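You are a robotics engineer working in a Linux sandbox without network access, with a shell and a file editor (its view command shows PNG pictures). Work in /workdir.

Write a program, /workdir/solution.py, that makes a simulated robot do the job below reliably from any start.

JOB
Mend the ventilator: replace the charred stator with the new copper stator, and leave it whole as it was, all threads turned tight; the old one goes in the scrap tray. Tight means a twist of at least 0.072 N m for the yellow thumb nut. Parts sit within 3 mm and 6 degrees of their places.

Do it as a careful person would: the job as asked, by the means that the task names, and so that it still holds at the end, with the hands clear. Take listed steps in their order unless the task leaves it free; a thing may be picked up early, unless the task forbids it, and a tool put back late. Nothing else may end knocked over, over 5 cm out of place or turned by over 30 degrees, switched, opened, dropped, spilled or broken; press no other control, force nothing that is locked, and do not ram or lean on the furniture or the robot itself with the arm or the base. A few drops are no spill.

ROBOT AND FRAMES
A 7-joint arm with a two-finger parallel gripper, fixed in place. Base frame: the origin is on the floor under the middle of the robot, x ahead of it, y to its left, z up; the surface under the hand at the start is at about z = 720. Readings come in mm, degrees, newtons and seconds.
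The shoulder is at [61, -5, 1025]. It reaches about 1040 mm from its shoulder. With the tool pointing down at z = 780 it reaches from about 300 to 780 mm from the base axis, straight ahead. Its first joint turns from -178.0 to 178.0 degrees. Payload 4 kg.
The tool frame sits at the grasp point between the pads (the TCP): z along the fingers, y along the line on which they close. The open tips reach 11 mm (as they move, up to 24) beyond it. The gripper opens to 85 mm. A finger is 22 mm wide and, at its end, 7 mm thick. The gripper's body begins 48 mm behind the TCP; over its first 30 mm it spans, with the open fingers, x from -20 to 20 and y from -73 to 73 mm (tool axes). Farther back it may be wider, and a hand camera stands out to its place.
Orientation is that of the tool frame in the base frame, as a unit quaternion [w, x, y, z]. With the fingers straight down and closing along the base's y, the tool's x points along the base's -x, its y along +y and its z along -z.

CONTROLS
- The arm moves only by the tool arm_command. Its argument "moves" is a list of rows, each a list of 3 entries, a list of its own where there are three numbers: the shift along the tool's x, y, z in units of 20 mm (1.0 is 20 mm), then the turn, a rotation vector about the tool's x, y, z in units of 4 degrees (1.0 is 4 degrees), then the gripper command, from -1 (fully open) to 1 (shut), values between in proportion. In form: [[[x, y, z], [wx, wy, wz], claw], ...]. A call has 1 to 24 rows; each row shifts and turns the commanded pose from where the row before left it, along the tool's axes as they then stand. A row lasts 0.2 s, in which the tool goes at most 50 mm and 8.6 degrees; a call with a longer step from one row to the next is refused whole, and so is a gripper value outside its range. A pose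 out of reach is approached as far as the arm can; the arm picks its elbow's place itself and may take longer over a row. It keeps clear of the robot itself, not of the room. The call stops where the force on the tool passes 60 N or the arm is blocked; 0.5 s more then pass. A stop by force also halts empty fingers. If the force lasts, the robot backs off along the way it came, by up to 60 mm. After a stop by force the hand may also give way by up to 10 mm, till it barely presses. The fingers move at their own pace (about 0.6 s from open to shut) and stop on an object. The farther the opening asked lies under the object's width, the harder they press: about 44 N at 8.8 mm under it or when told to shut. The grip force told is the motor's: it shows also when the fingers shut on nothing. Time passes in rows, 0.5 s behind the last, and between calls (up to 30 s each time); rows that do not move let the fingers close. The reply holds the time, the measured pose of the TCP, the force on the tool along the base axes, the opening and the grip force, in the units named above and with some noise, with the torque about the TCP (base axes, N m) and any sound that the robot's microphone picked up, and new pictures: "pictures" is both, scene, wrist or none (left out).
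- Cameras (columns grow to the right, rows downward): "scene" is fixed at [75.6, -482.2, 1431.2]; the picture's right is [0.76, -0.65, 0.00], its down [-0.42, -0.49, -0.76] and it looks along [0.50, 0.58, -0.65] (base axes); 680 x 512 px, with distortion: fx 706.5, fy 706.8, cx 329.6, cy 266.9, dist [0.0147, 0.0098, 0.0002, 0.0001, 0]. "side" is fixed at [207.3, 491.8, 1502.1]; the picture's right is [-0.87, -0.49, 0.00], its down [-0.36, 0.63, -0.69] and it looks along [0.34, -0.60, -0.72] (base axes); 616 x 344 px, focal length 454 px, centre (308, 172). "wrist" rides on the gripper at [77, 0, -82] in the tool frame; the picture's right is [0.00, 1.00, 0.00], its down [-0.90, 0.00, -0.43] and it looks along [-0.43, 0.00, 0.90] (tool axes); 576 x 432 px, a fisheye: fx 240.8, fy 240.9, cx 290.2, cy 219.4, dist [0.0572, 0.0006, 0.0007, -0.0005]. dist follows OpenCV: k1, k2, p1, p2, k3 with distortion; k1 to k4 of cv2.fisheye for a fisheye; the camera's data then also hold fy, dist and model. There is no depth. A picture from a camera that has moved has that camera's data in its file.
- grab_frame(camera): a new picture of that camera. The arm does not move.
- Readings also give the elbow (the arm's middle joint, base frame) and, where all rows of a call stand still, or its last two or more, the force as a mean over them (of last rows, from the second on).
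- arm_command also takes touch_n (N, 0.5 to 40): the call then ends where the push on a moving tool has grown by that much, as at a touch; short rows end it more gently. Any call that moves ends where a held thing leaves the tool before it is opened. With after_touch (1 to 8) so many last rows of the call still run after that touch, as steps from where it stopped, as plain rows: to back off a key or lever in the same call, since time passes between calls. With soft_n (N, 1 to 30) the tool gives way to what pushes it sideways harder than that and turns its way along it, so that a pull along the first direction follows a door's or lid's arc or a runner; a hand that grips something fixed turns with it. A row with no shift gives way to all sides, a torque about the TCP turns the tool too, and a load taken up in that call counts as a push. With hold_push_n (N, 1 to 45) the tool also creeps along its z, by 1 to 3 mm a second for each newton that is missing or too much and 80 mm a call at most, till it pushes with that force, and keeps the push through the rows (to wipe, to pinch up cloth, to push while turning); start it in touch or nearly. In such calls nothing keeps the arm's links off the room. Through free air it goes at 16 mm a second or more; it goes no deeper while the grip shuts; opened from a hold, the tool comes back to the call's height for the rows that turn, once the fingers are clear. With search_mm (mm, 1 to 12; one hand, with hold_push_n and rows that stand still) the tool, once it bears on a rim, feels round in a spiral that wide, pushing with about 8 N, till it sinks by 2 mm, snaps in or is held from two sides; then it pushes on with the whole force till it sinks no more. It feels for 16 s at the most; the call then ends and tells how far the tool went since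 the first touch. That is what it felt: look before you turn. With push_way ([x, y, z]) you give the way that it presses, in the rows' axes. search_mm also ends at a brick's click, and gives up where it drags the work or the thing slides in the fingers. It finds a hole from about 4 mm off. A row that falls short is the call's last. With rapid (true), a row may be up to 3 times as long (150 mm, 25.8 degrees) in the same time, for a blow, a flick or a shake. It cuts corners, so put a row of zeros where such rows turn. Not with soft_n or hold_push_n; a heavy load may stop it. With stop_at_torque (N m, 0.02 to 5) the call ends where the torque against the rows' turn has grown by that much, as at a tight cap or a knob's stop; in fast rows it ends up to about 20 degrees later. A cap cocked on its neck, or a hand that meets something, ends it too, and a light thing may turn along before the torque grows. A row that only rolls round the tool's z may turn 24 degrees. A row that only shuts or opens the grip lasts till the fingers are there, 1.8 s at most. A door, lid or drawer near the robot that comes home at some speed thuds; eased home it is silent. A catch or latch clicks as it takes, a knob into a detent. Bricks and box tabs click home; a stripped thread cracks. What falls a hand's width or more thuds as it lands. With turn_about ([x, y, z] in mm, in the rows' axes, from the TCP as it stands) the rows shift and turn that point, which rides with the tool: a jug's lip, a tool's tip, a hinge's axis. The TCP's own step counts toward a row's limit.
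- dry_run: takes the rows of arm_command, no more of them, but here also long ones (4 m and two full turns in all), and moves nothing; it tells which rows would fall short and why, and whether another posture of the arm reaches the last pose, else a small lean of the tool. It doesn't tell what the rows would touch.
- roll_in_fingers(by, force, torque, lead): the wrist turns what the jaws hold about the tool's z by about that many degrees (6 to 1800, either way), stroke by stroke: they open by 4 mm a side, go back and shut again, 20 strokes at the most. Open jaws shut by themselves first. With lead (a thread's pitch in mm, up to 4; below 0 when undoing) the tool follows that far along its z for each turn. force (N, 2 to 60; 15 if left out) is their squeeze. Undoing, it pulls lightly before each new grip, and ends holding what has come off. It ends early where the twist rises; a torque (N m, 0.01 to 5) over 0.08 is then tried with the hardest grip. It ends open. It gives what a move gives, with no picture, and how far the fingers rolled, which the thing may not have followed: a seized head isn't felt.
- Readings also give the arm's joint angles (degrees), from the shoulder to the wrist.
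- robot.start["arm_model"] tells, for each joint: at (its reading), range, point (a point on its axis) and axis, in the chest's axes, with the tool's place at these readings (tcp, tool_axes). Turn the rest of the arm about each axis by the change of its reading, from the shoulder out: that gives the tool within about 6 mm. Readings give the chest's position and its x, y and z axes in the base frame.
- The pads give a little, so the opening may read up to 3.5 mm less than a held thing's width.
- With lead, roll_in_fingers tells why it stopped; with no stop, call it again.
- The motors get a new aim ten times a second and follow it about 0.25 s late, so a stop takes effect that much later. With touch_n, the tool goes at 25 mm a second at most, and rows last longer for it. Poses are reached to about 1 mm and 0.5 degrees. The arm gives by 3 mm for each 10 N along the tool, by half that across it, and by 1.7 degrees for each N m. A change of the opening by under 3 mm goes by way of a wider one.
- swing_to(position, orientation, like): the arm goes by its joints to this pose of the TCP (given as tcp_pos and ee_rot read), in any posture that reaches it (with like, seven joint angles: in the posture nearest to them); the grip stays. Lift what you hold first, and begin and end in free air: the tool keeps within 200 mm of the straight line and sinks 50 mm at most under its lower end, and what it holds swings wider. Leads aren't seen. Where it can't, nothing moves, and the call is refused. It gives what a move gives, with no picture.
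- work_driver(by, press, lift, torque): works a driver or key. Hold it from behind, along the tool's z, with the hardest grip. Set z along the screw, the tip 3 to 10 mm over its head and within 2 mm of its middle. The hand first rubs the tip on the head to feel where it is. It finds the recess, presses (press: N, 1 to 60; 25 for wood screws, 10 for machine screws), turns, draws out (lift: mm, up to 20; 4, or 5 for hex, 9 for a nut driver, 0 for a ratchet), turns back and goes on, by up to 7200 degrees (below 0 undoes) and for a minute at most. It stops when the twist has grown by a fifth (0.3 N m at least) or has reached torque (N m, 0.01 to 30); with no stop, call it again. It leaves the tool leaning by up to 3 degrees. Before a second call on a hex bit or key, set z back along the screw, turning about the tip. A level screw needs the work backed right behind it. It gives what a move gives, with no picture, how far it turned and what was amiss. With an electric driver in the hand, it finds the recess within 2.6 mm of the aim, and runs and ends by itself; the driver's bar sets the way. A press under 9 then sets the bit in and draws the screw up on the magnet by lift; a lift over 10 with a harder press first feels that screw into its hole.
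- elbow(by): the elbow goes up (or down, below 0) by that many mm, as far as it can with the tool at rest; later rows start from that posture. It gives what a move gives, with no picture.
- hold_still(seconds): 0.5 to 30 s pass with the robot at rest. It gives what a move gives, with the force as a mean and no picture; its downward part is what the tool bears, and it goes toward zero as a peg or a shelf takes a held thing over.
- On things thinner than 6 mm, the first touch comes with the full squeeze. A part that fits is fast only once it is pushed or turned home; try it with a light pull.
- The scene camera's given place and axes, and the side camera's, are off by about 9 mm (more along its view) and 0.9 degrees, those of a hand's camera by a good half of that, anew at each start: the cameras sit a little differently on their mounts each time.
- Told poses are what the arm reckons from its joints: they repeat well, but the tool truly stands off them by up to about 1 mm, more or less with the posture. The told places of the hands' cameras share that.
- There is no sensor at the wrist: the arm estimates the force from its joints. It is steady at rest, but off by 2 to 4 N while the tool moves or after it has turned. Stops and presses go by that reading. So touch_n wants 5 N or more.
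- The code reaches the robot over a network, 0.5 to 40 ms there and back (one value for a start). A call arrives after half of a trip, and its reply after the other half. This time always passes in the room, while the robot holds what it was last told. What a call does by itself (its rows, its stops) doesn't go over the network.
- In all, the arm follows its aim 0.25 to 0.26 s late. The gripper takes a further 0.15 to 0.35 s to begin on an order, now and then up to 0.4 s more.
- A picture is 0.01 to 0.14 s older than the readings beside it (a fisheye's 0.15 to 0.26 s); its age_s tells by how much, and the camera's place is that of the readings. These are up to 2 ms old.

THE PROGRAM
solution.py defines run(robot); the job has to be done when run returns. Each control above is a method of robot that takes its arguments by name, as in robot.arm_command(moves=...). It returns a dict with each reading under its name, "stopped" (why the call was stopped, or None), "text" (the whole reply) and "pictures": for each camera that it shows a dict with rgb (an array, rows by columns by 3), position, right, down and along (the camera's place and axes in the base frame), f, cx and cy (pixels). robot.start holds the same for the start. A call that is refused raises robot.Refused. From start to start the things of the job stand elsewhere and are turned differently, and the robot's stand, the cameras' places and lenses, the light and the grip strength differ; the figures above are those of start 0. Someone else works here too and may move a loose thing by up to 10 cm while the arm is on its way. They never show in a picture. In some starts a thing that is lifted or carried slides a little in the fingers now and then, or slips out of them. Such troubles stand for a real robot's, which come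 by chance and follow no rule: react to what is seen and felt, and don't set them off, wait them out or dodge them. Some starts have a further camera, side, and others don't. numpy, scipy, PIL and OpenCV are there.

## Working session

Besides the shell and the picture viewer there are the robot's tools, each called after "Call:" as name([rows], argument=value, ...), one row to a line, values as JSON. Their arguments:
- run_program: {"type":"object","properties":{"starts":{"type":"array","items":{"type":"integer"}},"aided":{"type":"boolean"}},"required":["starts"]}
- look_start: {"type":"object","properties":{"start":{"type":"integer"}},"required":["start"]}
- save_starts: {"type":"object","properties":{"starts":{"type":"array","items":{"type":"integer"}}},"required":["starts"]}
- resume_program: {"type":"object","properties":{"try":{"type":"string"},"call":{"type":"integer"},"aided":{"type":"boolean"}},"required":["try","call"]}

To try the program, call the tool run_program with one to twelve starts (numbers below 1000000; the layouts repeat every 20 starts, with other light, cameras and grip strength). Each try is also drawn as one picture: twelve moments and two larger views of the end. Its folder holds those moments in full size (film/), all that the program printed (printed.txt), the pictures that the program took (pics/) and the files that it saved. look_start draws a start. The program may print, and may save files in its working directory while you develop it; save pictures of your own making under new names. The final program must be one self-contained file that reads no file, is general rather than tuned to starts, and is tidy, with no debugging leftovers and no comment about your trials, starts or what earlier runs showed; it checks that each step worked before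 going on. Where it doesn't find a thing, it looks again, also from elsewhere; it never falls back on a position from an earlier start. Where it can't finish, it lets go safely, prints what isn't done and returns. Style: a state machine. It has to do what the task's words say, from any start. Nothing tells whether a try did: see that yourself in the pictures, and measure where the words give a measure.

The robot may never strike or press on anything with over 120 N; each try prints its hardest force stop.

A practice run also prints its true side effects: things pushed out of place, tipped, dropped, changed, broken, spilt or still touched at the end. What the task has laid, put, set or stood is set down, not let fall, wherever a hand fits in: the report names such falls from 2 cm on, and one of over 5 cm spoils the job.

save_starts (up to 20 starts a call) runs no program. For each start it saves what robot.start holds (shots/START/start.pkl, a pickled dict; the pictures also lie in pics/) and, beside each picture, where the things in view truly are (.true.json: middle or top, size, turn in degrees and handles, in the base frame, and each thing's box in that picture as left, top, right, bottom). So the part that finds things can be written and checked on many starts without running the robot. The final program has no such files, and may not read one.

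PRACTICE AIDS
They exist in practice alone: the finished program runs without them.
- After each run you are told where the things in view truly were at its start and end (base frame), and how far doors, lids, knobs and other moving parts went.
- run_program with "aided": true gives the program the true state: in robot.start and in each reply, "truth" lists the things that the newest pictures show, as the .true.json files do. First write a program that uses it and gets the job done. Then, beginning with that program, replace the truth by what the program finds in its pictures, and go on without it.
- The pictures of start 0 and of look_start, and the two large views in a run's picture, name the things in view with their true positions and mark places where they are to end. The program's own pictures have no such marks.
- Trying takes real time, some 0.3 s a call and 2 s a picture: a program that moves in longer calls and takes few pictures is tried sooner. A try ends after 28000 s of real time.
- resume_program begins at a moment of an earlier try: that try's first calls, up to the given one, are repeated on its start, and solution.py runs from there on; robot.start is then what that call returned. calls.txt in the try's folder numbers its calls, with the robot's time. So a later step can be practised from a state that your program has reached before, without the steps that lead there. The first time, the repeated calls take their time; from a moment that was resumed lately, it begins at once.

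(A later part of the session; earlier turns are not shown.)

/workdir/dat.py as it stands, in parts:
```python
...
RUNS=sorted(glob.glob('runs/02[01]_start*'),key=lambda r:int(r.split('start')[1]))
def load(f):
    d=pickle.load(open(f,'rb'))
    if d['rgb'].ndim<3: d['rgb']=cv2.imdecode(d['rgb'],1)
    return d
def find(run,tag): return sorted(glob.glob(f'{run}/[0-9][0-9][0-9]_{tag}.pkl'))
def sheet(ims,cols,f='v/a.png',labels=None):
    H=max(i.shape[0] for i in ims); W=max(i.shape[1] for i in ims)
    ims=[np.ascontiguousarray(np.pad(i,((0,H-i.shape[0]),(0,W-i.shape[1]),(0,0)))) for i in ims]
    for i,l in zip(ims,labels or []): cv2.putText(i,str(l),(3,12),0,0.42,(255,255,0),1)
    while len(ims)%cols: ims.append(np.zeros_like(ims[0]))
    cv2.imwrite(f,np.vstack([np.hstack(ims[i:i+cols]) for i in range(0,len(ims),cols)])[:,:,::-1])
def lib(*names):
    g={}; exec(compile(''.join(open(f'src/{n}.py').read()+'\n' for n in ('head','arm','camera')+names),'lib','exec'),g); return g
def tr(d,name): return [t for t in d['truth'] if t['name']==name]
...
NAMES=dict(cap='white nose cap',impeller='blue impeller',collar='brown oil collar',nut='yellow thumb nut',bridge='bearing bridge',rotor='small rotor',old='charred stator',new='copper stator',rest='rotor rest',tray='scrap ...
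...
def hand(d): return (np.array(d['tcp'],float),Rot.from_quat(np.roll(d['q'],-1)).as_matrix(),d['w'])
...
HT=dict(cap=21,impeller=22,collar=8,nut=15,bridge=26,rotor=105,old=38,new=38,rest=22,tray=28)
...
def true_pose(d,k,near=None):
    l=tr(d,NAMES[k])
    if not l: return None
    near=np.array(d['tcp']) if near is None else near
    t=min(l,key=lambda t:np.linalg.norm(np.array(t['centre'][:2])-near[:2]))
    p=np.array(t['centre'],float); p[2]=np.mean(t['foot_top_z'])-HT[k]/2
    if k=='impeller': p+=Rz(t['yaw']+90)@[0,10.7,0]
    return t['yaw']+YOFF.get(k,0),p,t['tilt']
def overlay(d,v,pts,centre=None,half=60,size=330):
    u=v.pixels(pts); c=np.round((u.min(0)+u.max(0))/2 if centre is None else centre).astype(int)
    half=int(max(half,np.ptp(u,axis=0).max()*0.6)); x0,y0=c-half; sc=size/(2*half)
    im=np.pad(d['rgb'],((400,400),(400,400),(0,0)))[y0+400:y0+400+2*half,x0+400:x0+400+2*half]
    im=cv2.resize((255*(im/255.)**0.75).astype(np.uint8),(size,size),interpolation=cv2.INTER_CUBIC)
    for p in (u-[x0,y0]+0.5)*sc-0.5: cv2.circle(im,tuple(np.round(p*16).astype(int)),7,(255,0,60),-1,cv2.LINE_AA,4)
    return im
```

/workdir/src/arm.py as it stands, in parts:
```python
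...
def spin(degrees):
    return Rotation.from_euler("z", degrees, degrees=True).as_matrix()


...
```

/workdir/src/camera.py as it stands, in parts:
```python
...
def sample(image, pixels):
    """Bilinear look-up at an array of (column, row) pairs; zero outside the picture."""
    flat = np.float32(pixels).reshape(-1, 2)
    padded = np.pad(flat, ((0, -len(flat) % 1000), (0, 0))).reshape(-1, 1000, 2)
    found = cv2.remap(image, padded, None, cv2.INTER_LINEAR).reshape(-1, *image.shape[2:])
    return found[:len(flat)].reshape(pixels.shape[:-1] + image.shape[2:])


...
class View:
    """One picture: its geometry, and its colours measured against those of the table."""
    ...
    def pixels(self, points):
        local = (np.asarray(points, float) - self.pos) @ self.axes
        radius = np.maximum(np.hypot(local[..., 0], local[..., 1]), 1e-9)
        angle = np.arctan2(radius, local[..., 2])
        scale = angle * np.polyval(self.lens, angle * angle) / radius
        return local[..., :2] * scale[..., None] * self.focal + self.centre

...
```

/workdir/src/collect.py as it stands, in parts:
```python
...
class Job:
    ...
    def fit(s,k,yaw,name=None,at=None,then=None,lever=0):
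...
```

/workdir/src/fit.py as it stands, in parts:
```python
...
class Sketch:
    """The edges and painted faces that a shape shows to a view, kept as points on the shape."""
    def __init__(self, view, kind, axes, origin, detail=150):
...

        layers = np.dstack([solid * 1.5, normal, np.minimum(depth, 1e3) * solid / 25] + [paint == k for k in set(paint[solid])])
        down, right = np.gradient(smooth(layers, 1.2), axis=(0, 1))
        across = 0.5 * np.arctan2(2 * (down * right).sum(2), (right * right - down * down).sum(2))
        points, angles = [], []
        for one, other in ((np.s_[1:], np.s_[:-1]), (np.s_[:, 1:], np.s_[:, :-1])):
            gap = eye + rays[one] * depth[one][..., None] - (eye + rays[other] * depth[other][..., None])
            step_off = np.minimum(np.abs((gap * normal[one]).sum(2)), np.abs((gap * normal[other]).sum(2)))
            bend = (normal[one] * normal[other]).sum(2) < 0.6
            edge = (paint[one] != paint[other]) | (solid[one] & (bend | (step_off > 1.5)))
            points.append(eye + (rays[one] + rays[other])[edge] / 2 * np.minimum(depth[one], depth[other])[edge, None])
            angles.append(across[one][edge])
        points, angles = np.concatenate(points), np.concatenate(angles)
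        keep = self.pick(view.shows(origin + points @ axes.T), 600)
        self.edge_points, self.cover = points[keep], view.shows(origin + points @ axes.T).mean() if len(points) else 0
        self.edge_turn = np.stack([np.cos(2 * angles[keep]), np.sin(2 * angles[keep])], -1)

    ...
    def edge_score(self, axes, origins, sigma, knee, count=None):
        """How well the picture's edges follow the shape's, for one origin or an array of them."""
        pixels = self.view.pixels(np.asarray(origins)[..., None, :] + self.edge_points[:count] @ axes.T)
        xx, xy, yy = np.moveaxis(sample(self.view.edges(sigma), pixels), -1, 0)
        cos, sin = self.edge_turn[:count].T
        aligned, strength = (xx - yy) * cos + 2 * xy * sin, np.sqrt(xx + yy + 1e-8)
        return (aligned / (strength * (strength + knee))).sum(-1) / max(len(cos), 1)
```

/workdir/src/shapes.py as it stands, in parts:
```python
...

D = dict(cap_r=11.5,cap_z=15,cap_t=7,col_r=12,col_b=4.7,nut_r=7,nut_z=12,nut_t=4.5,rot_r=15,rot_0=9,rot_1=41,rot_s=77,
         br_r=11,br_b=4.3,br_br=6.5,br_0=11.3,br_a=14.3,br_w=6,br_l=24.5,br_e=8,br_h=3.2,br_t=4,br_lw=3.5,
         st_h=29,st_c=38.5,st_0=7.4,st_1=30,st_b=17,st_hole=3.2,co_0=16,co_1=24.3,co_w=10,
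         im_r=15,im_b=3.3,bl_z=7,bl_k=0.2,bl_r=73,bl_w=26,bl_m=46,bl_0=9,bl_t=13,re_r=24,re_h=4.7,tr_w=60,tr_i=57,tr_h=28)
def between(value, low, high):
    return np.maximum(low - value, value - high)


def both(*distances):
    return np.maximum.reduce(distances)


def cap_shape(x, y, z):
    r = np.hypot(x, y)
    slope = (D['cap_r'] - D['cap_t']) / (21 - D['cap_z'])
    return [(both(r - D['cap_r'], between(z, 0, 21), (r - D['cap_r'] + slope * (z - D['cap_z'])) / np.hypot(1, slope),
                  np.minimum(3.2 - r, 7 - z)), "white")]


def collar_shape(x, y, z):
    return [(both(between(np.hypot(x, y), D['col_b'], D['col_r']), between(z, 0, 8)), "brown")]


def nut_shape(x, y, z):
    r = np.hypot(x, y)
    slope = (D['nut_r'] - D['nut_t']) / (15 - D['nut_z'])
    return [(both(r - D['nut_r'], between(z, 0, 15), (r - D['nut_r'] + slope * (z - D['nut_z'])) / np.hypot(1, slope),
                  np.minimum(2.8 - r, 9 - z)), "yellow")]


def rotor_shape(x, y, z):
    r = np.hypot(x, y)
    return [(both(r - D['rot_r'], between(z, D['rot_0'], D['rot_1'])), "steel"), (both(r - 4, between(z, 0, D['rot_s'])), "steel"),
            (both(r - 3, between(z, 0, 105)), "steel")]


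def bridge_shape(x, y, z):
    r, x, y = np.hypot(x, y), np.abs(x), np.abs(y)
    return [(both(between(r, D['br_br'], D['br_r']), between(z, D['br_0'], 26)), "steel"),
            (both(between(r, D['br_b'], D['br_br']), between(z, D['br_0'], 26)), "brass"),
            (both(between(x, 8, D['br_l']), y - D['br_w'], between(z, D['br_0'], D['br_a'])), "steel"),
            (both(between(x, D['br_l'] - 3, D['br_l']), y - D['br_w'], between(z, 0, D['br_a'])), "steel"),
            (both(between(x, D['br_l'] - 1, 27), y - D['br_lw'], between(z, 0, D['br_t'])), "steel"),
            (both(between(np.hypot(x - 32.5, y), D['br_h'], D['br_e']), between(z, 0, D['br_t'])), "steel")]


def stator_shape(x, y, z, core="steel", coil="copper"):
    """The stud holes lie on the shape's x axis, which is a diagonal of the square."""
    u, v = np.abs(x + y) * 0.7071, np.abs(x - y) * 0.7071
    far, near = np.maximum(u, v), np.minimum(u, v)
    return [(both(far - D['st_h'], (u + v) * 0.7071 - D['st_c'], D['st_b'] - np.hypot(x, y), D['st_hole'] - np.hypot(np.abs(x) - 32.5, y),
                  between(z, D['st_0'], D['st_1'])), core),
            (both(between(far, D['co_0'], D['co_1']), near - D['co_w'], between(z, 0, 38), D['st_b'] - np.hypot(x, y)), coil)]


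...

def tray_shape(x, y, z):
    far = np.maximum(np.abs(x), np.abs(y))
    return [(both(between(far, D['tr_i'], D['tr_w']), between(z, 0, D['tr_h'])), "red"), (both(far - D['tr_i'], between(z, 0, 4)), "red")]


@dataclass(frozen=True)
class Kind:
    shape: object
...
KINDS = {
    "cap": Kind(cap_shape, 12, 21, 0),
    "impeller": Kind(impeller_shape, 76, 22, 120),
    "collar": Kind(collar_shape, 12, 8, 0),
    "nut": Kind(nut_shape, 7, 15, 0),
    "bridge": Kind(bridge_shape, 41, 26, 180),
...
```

View /workdir/v/a.png

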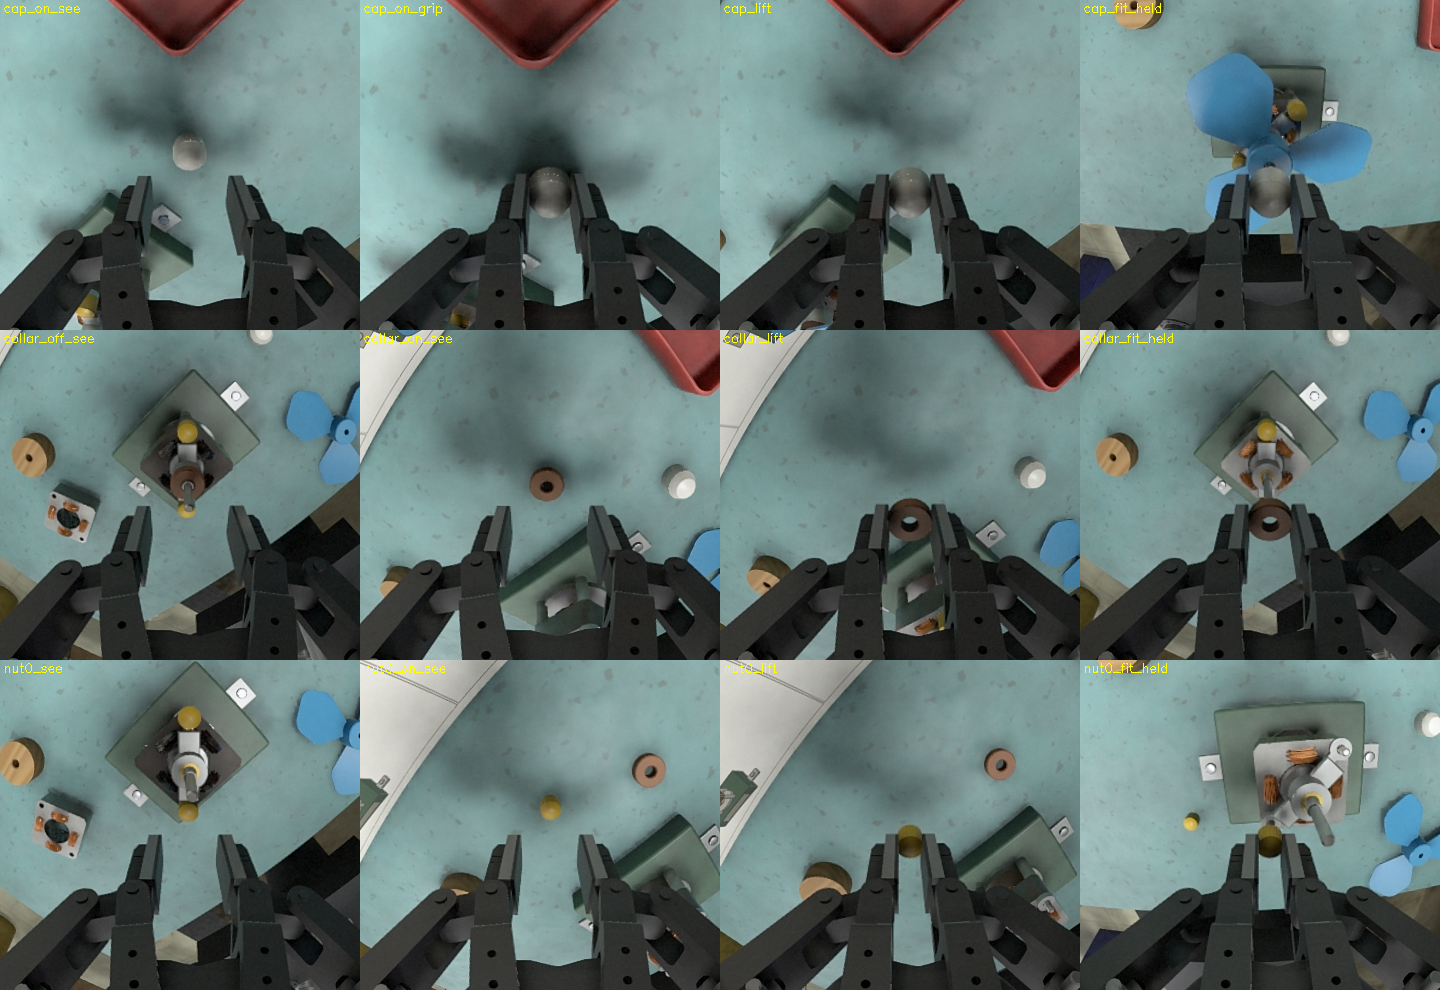

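View /workdir/v/b.png

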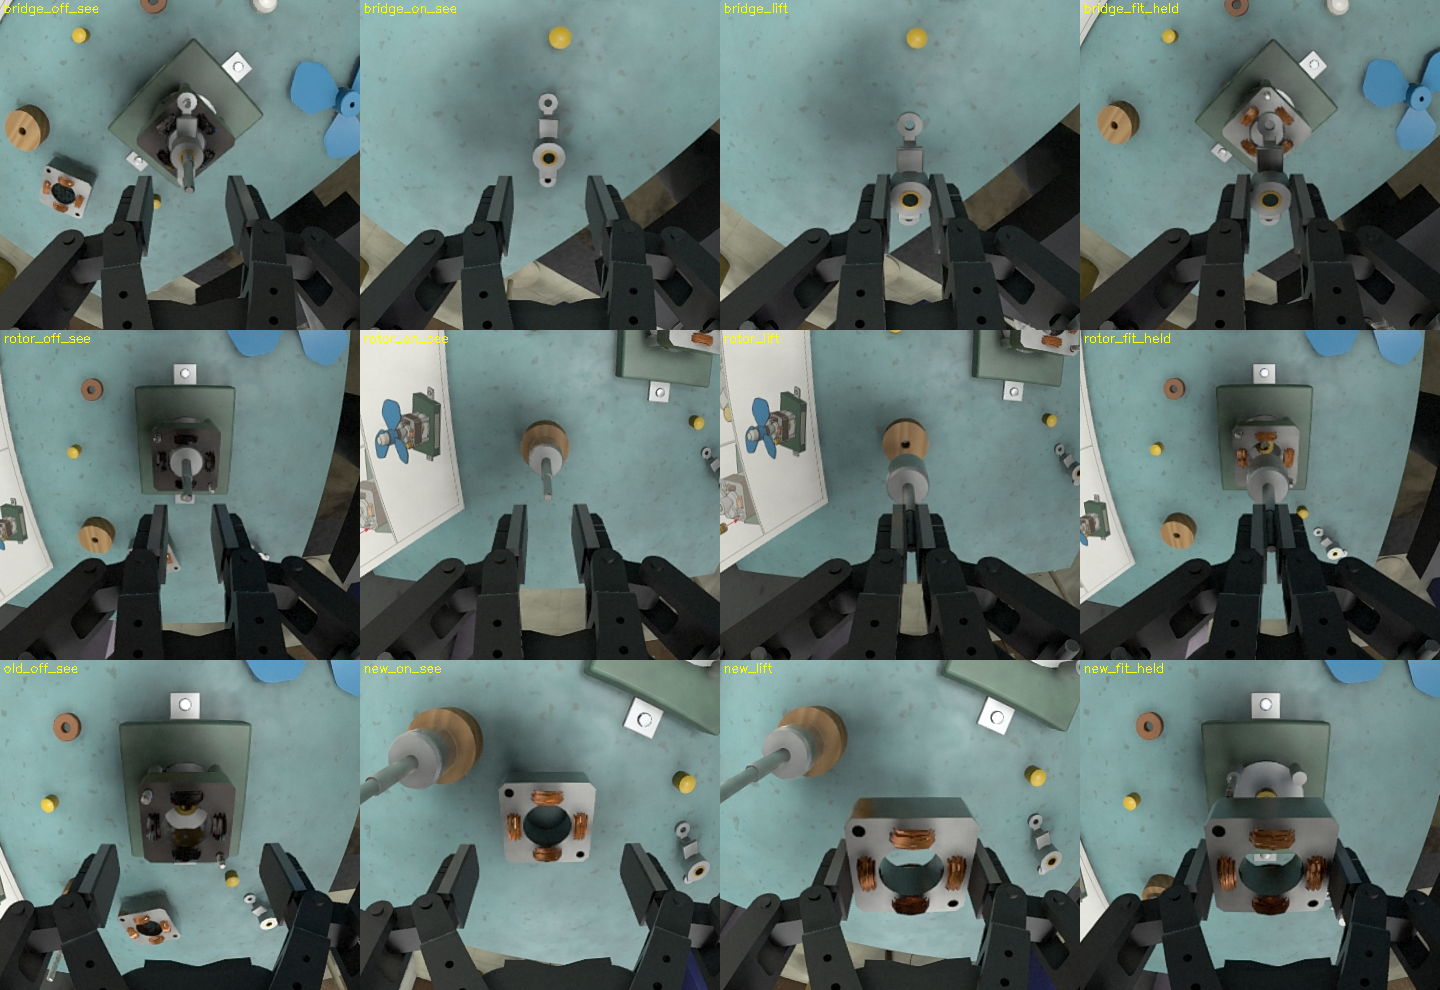

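```bash
cd /workdir && cat > t_col.py <<'E'
from dat import *; import time, collections
globals().update(lib('shapes','fit')); M=pickle.load(open('mounts.pkl','rb')); np.set_printoptions(suppress=True,precision=2,linewidth=170)
S=collections.defaultdict(list); TAB=[]
for r in RUNS:
    m=M[r][1]
    for tag,ks in [('survey',['cap','impeller','new','rest','tray']),('nut0_park_after',['nut','collar','cap','impeller']),('collar_park_after',['collar']),('cap_park_after',['cap']),('bridge_park_after',['bridge']),('rotor_park_after',['rotor']),('old_off_see',['old']),('old_park_after',['old']),('new_on_see',['new']),('cap_park_held',['cap']),('collar_park_held',['collar']),('nut0_park_held',['nut']),('bridge_park_held',['bridge'])]:
        for f in find(r,tag)[:3]:
            d=load(f); v=View(d,hand(d),m)
            L=np.log(np.float32(d['rgb'])+12); col=np.dstack([L.mean(2),L[...,0]-L[...,1],L[...,2]-L[...,1]]); ref=np.median((col-v.colour).reshape(-1,3),axis=0)
            if tag=='survey' and f==find(r,tag)[0]: TAB.append(ref); print(r[9:],ref)
            for k in ks:
                tp=true_pose(d,k)
                if tp is None or tp[2]>3: continue
                s=Sketch(v,KINDS[k],spin(tp[0]),tp[1],60)
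                if len(s.face_points)<100: continue
                c=sample(v.soft,v.pixels(tp[1]+s.face_points@spin(tp[0]).T))
                for p in set(s.face_paint):
                    for up in (0,1):
                        mk=(s.face_paint==p)&((s.face_up>0.7)==up)
                        if mk.sum()>15: S[(k,p,up,'held' in tag)].append(np.r_[np.median(c[mk],0),np.median(c[mk],0)+ref])
for k in sorted(S):
    a=np.array(S[k]); print(k,len(a),'rel',np.percentile(a[:,0],[5,95]),np.median(a[:,1:3],0),a[:,1:3].std(0),'abs',np.median(a[:,4:],0),a[:,4:].std(0))
E
time python t_col.py
```

```text
start0 [ 4.77 -0.24 -0.  ]
start1 [ 4.96 -0.26 -0.02]
start2 [ 4.79 -0.24 -0.06]
start3 [ 4.92 -0.23 -0.02]
start5 [ 4.83 -0.19 -0.06]
start6 [ 4.9  -0.29  0.01]
start8 [ 4.93 -0.21 -0.1 ]
start9 [ 4.83 -0.26 -0.02]
start11 [ 5.   -0.29 -0.03]
start13 [ 5.07 -0.26 -0.04]
start14 [ 4.86 -0.25 -0.03]
start15 [ 4.96 -0.25 -0.01]
start16 [ 4.88 -0.28 -0.03]
start17 [ 4.87 -0.23 -0.04]
start18 [ 4.95 -0.24 -0.04]
('bridge', np.str_('brass'), 0, False) 4 rel [-1.58 -1.31] [ 0.37 -0.44] [0.04 0.03] abs [ 0.14 -0.49] [0.04 0.05]
('bridge', np.str_('brass'), 0, True) 9 rel [-1.78 -1.39] [ 0.24 -0.32] [0.06 0.11] abs [-0.01 -0.39] [0.06 0.11]
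('bridge', np.str_('brass'), 1, False) 12 rel [-0.7  -0.08] [ 0.38 -0.33] [0.02 0.05] abs [ 0.13 -0.36] [0.04 0.05]
('bridge', np.str_('brass'), 1, True) 12 rel [-1.31 -0.11] [ 0.38 -0.33] [0.02 0.09] abs [ 0.12 -0.37] [0.04 0.1 ]
('bridge', np.str_('steel'), 0, False) 13 rel [-0.94 -0.54] [ 0.15 -0.01] [0.02 0.  ] abs [-0.09 -0.05] [0.03 0.03]
('bridge', np.str_('steel'), 0, True) 13 rel [-1.14 -0.71] [ 0.11 -0.01] [0.03 0.  ] abs [-0.13 -0.05] [0.04 0.03]
('bridge', np.str_('steel'), 1, False) 13 rel [-0.44  0.12] [0.23 0.  ] [0. 0.] abs [-0.02 -0.03] [0.03 0.03]
('bridge', np.str_('steel'), 1, True) 13 rel [-0.99 -0.07] [ 0.23 -0.01] [0.01 0.  ] abs [-0.02 -0.04] [0.03 0.03]
('cap', np.str_('white'), 0, False) 69 rel [-0.65  0.45] [ 0.23 -0.02] [0.03 0.03] abs [-0.03 -0.05] [0.04 0.04]
('cap', np.str_('white'), 0, True) 15 rel [-1.16 -0.78] [ 0.24 -0.07] [0.02 0.01] abs [-0.03 -0.1 ] [0.03 0.03]
('cap', np.str_('white'), 1, False) 68 rel [-0.2  0.7] [ 0.26 -0.02] [0.02 0.02] abs [ 0.   -0.05] [0.02 0.03]
('cap', np.str_('white'), 1, True) 15 rel [-1.29 -0.56] [ 0.26 -0.01] [0.01 0.01] abs [-0.   -0.04] [0.03 0.03]
('collar', np.str_('brown'), 0, False) 23 rel [-1.49 -0.7 ] [ 0.44 -0.19] [0.08 0.07] abs [ 0.19 -0.22] [0.08 0.08]
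('collar', np.str_('brown'), 0, True) 14 rel [-1.48 -1.17] [ 0.35 -0.09] [0.06 0.03] abs [ 0.08 -0.12] [0.06 0.04]
('collar', np.str_('brown'), 1, False) 23 rel [-0.83 -0.12] [ 0.56 -0.22] [0.04 0.06] abs [ 0.32 -0.25] [0.04 0.07]
('collar', np.str_('brown'), 1, True) 14 rel [-1.26 -0.61] [ 0.45 -0.11] [0.02 0.02] abs [ 0.21 -0.14] [0.03 0.03]
('impeller', np.str_('blue'), 0, False) 38 rel [-0.79 -0.12] [-0.36  0.29] [0.09 0.03] abs [-0.61  0.26] [0.09 0.03]
('impeller', np.str_('blue'), 1, False) 51 rel [0.02 0.22] [-0.33  0.28] [0.1  0.02] abs [-0.58  0.25] [0.1  0.03]
('new', np.str_('copper'), 0, False) 44 rel [-0.99 -0.2 ] [ 0.45 -0.15] [0.11 0.08] abs [ 0.18 -0.18] [0.11 0.09]
('new', np.str_('copper'), 1, False) 42 rel [-0.76 -0.18] [ 0.53 -0.24] [0.08 0.08] abs [ 0.29 -0.28] [0.09 0.08]
('new', np.str_('steel'), 0, False) 49 rel [-1.32 -0.34] [ 0.09 -0.03] [0.1  0.07] abs [-0.16 -0.06] [0.11 0.07]
('new', np.str_('steel'), 1, False) 47 rel [-0.47  0.19] [ 0.26 -0.02] [0.06 0.04] abs [ 0.01 -0.05] [0.06 0.05]
('nut', np.str_('yellow'), 0, False) 15 rel [-1.01 -0.61] [ 0.37 -0.71] [0.04 0.07] abs [ 0.12 -0.77] [0.05 0.07]
('nut', np.str_('yellow'), 0, True) 15 rel [-1.27 -0.92] [ 0.36 -0.64] [0.05 0.09] abs [ 0.08 -0.69] [0.05 0.09]
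('nut', np.str_('yellow'), 1, False) 15 rel [-0.6  -0.19] [ 0.44 -0.75] [0.01 0.08] abs [ 0.2  -0.75] [0.03 0.09]
('nut', np.str_('yellow'), 1, True) 15 rel [-1.37 -0.85] [ 0.42 -0.46] [0.02 0.13] abs [ 0.17 -0.48] [0.03 0.13]
('old', np.str_('soot'), 0, False) 27 rel [-1.72 -1.41] [ 0.3  -0.07] [0.41 0.04] abs [ 0.07 -0.11] [0.41 0.05]
('old', np.str_('soot'), 1, False) 27 rel [-1.29 -0.94] [ 0.32 -0.03] [0.01 0.  ] abs [ 0.07 -0.06] [0.03 0.03]
('rest', np.str_('wood'), 0, False) 45 rel [-0.79 -0.47] [ 0.38 -0.3 ] [0.05 0.05] abs [ 0.12 -0.34] [0.05 0.06]
('rest', np.str_('wood'), 1, False) 45 rel [-0.11  0.06] [ 0.5  -0.39] [0.01 0.01] abs [ 0.25 -0.42] [0.03 0.03]
('rotor', np.str_('steel'), 0, False) 13 rel [-0.52 -0.39] [ 0.22 -0.04] [0.02 0.01] abs [-0.01 -0.09] [0.04 0.03]
('rotor', np.str_('steel'), 1, False) 13 rel [-0.17 -0.01] [ 0.23 -0.01] [0. 0.] abs [ 0.   -0.04] [0.03 0.03]
('tray', np.str_('red'), 0, False) 31 rel [-0.77 -0.66] [ 1.12 -0.08] [0.18 0.02] abs [ 0.86 -0.11] [0.18 0.04]
('tray', np.str_('red'), 1, False) 31 rel [-0.39 -0.19] [ 1.1  -0.06] [0.09 0.02] abs [ 0.83 -0.09] [0.09 0.03]
real	0m16.570s
user	0m15.868s
sys	0m0.453s
```

```bash
cd /workdir && cat > t_idx.py <<'E'
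from dat import *
globals().update(lib('shapes','fit')); M=pickle.load(open('mounts.pkl','rb'))
I=[]
for r in RUNS:
    for f in sorted(glob.glob(r+'/[0-9][0-9][0-9]_*.pkl')):
        if 'scene' in f: continue
        d=pickle.load(open(f,'rb')); pos=np.array(d['position']); ax=np.array(d['along'])
        for k in KINDS:
            for t in tr(d,NAMES[k]):
                y,p,tilt=true_pose(d,k,np.array(t['centre'],float))
                c=p+[0,0,HT[k]/2]-pos; dist=np.linalg.norm(c)
                I.append(dict(f=f,r=r,k=k,yaw=y,p=p,tilt=tilt,dist=dist,off=np.degrees(np.arccos(c@ax/dist)),elev=np.degrees(np.arcsin(-c[2]/dist)),hand=np.linalg.norm(p[:2]-d['tcp'][:2])<12 and d['tcp'][2]-p[2]<(115 if k=='rotor' else 52)))
pickle.dump(I,open('index.pkl','wb')); print(len(I))
E
python t_idx.py; cat > t_zoom.py <<'E'
from dat import *
globals().update(lib('shapes','fit')); M=pickle.load(open('mounts.pkl','rb')); I=pickle.load(open('index.pkl','rb'))
ims=[]
for k in ['cap','nut','bridge','impeller']:
    l=[i for i in I if i['k']==k and abs(i['p'][2]-720)<1.5 and i['tilt']<2 and not i['hand'] and i['off']<48]
    l.sort(key=lambda i:i['dist']*(1+i['elev']/40))
    n=0
    for i in l[::2]:
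        d=load(i['f']); v=View(d,hand(d),M[i['r']][1]); s=Sketch(v,KINDS[k],spin(i['yaw']),i['p'])
        if s.cover<0.98: continue
        ims.append(overlay(d,v,(i['p']+s.edge_points@spin(i['yaw']).T)[:(90 if k in('cap','nut') else 160)],half=12,size=300)); n+=1
        if n==5: break
sheet(ims,5)
E
python t_zoom.py
```

```text
11637/workdir/t_idx.py:12: RuntimeWarning: invalid value encountered in arccos
  I.append(dict(f=f,r=r,k=k,yaw=y,p=p,tilt=tilt,dist=dist,off=np.degrees(np.arccos(c@ax/dist)),elev=np.degrees(np.arcsin(-c[2]/dist)),hand=np.linalg.norm(p[:2]-d['tcp'][:2])<12 and d['tcp'][2]-p[2]<(115 if k=='rotor' else 52)))
```

View /workdir/v/a.png

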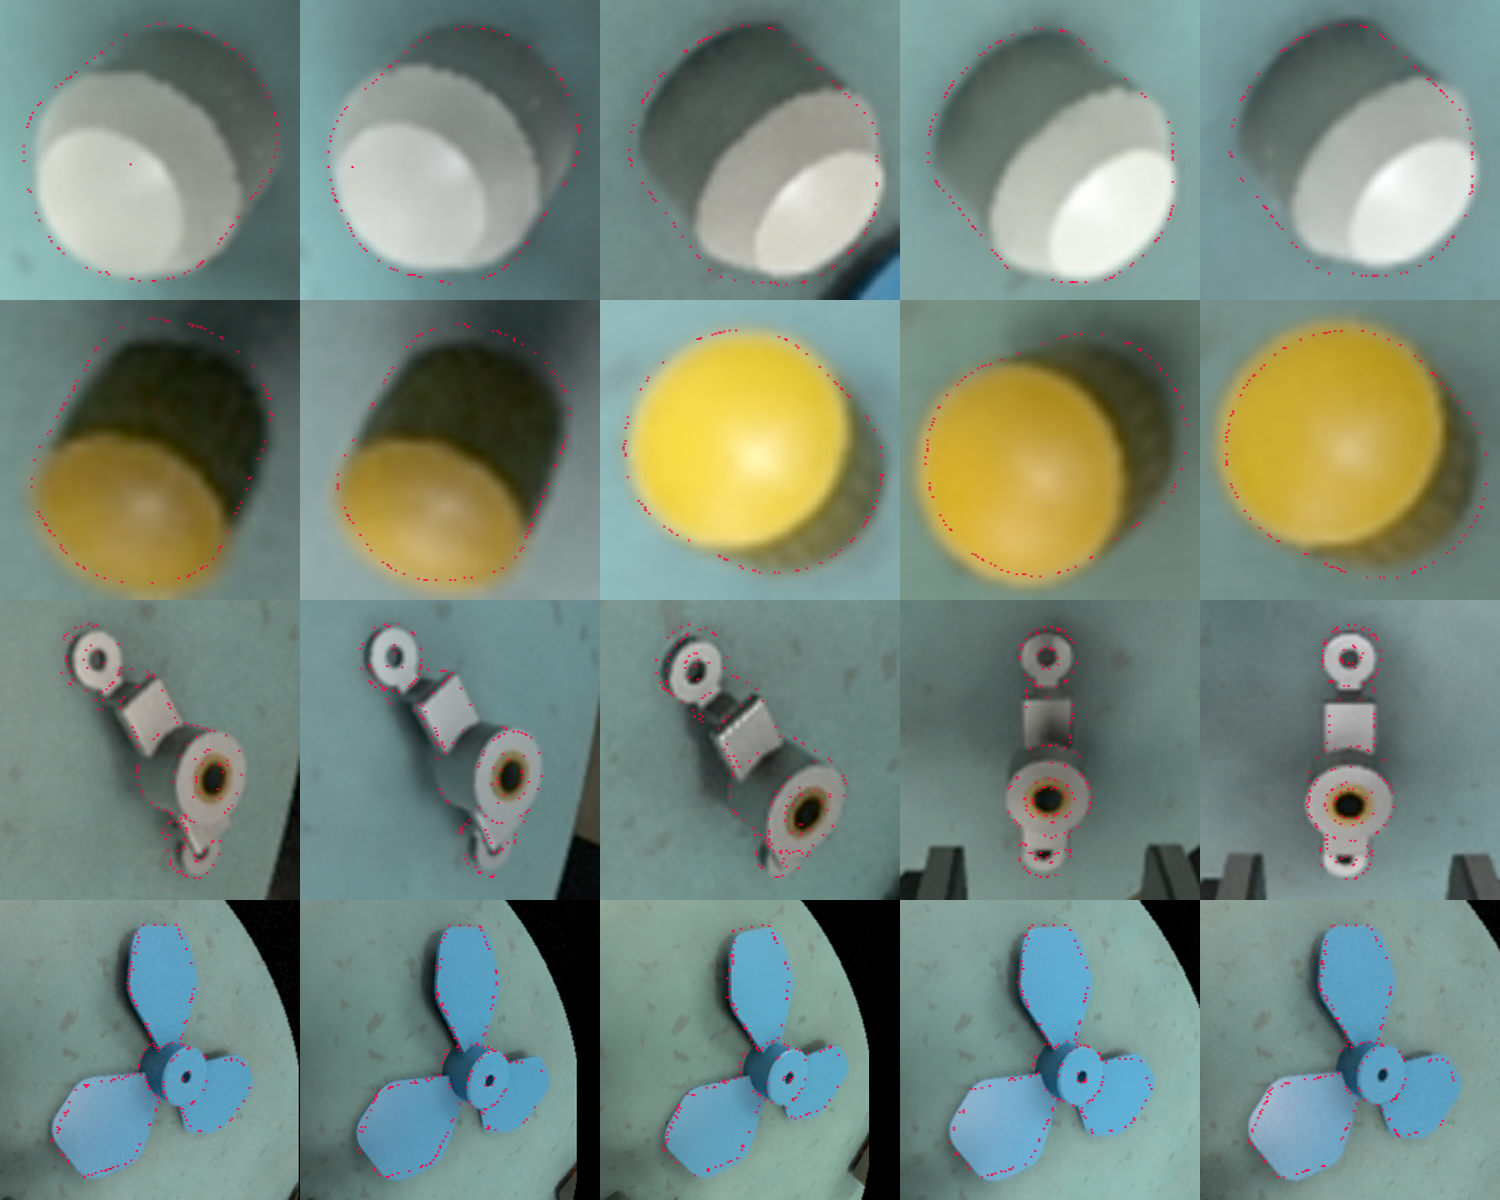

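```bash
cd /workdir && python - <<'E'
s=open('src/shapes.py').read()
a=s.index('def cap_shape'); b=s.index('def collar_shape')
s=s[:a]+'''def under_cone(r, z, outer, inner):
    """Distance to the cone through two (radius, height) points."""
    run, rise = outer[0] - inner[0], inner[1] - outer[1]
    return (rise * (r - outer[0]) + run * (z - outer[1])) / np.hypot(run, rise)


def cap_shape(x, y, z):
    r = np.hypot(x, y)
    return [(both(r - D['cap_r'], -z, under_cone(r, z, (D['cap_r'], D['cap_z']), (D['cap_t'], D['cap_u'])),
                  under_cone(r, z, (D['cap_t'], D['cap_u']), (0, 21)), np.minimum(3.2 - r, 7 - z)), "white")]


'''+s[b:]
a=s.index('def nut_shape'); b=s.index('def rotor_shape')
s=s[:a]+'''def nut_shape(x, y, z):
    r = np.hypot(x, y)
    return [(both(r - D['nut_r'], -z, under_cone(r, z, (D['nut_r'], D['nut_z']), (0, 15)), np.minimum(2.8 - r, 9 - z)), "yellow")]


'''+s[b:]
s=s.replace("cap_r=11.5,cap_z=15,cap_t=7,","cap_r=11,cap_z=13,cap_t=7,cap_u=19,").replace("nut_r=7,nut_z=12,nut_t=4.5","nut_r=6.8,nut_z=13")
s=s.replace("""(both(r - 3, between(z, 0, 105)), "steel")""","""(both(r - D['rot_q'], between(z, 0, D['rot_t'])), "steel")""").replace("rot_s=77,","rot_s=77,rot_q=3,rot_t=104,")
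s=s.replace("(both(between(r, D['br_br'], D['br_r']), between(z, D['br_0'], 26))","(both(between(r, D['br_br'], D['br_r']), between(z, D['br_u'], 26))").replace("(both(between(r, D['br_b'], D['br_br']), between(z, D['br_0'], 26))","(both(between(r, D['br_b'], D['br_br']), between(z, D['br_u'], 26))")
s=s.replace("(both(between(x, D['br_l'] - 3, D['br_l']), y - D['br_w'], between","(both(between(x, D['br_l'] - 3, D['br_l']), y - D['br_lw'], between").replace("br_lw=3.5","br_lw=3.5,br_u=11")
s=s.replace("between(z, 0, 38), D['st_b']","between(z, 38 - D['co_h'], D['co_h']), D['st_b']").replace("co_w=10","co_w=10,co_h=37")
a=s.index('def tray_shape'); b=s.index('@dataclass')
s=s[:a]+'''def tray_shape(x, y, z):
    straight = D['tr_w'] - D['tr_c']
    out = np.hypot(np.maximum(np.abs(x) - straight, 0), np.maximum(np.abs(y) - straight, 0)) - D['tr_c'] + D['tr_k'] * (D['tr_h'] - z)
    return [(both(out, between(z, 0, D['tr_h']), np.minimum(-D['tr_i'] - out, z - 4)), "red")]


'''+s[b:]
s=s.replace("tr_i=57","tr_i=3,tr_c=10,tr_k=0.1")
open('src/shapes.py','w').write(s)
s=open('src/fit.py').read().replace(".sum(2) < 0.6",".sum(2) < 0.85"); open('src/fit.py','w').write(s)
E
cat > t_tune.py <<'E'
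import sys; from dat import *
cv2.setNumThreads(1)
globals().update(lib('shapes','fit')); M=pickle.load(open('mounts.pkl','rb')); I=pickle.load(open('index.pkl','rb'))
PRE=dict(cap=['cap_'],nut=['nut_'],collar=['col_'],bridge=['br_'],new=['st_','co_'],impeller=['im_','bl_'],rest=['re_'],tray=['tr_'],rotor=['rot_'])
for k in sys.argv[1:]:
    z0=733 if k=='rotor' else 720
    l=[i for i in I if i['k']==k and abs(i['p'][2]-z0)<1.5 and i['tilt']<2 and not i['hand'] and i['off']<52 and i['dist']<(330 if k in('tray','impeller') else 240)]
    if k=='rest': l=[i for i in l if int(os.path.basename(i['f'])[:3])<36]
    if k=='tray': l=[i for i in l if int(os.path.basename(i['f'])[:3])<40]
    np.random.default_rng(0).shuffle(l); V=[]
    for i in l:
        d=load(i['f']); v=View(d,hand(d),M[i['r']][1]); i['p'][2]=z0; s=Sketch(v,KINDS[k],spin(i['yaw']),i['p'],70)
        if s.cover>0.95 and s.edge_score(spin(i['yaw']),i['p'],1.2,0.15)>0.1: V.append((v,spin(i['yaw']),i['p']))
        if len(V)==36: break
    g=np.array([[a,b,0] for a in(-.5,0,.5) for b in(-.5,0,.5)])
    def f():
        out=[]
        for v,R,p in V:
            s=Sketch(v,KINDS[k],R,p,70 if k in('cap','nut','collar') else 130); out.append(s.edge_score(R,p+g,0.9,0.15).max())
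        return np.mean(out)
    best=f(); b0=best; keys=[n for n in D if any(n.startswith(p) for p in PRE[k])]
    for st in (1,0.5,0.25):
        for n in keys:
            h=st*(0.05 if n.endswith('_k') else 2 if n.startswith('bl_') else 1)
            for sg in (1,-1):
                moved=0
                while moved<3:
                    D[n]+=sg*h; x=f()
                    if x>best+2e-4: best=x; moved+=1
                    else: D[n]-=sg*h; break
                if moved: break
    print(k,len(V),round(b0,3),round(best,3),{n:round(D[n],2) for n in keys},flush=True)
E
export OMP_NUM_THREADS=1; (timeout 570 python t_tune.py cap nut collar rest bridge rotor > v/t1.txt 2>&1 &  timeout 570 python t_tune.py tray new impeller > v/t2.txt 2>&1; wait); cat v/t1.txt v/t2.txt
```

```text
cap 36 0.472 0.517 {'cap_r': 11.5, 'cap_z': 13.5, 'cap_t': 8.0, 'cap_u': 19.0}
nut 36 0.635 0.635 {'nut_r': 6.8, 'nut_z': 13.0}
collar 36 0.58 0.586 {'col_r': 11.5, 'col_b': 4.45}
rest 25 0.653 0.653 {'re_r': 24.0, 're_h': 4.7}
bridge 36 0.388 0.434 {'br_r': 11.0, 'br_b': 3.8, 'br_br': 5.5, 'br_0': 10.3, 'br_a': 14.3, 'br_w': 7.0, 'br_l': 23.5, 'br_e': 7.0, 'br_h': 3.45, 'br_t': 4.0, 'br_lw': 3.5, 'br_u': 10.75}
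rotor 28 0.315 0.336 {'rot_r': 14.0, 'rot_0': 12.25, 'rot_1': 44.0, 'rot_s': 78.0, 'rot_q': 3.0, 'rot_t': 104.0}
tray 12 0.55 0.643 {'tr_w': 60.75, 'tr_i': 1.0, 'tr_c': 13.0, 'tr_k': 0.1, 'tr_h': 27.0}
new 35 0.298 0.391 {'st_h': 29.0, 'st_c': 37.75, 'st_0': 7.9, 'st_1': 30.5, 'st_b': 15.0, 'st_hole': 3.2, 'co_0': 17.0, 'co_1': 23.3, 'co_w': 7.5, 'co_h': 36.0}
impeller 36 0.395 0.507 {'im_r': 14.75, 'im_b': 3.3, 'bl_z': 8.0, 'bl_k': 0.23, 'bl_r': 71.5, 'bl_w': 28.5, 'bl_m': 44.0, 'bl_0': 9.5, 'bl_t': 17.5}
```

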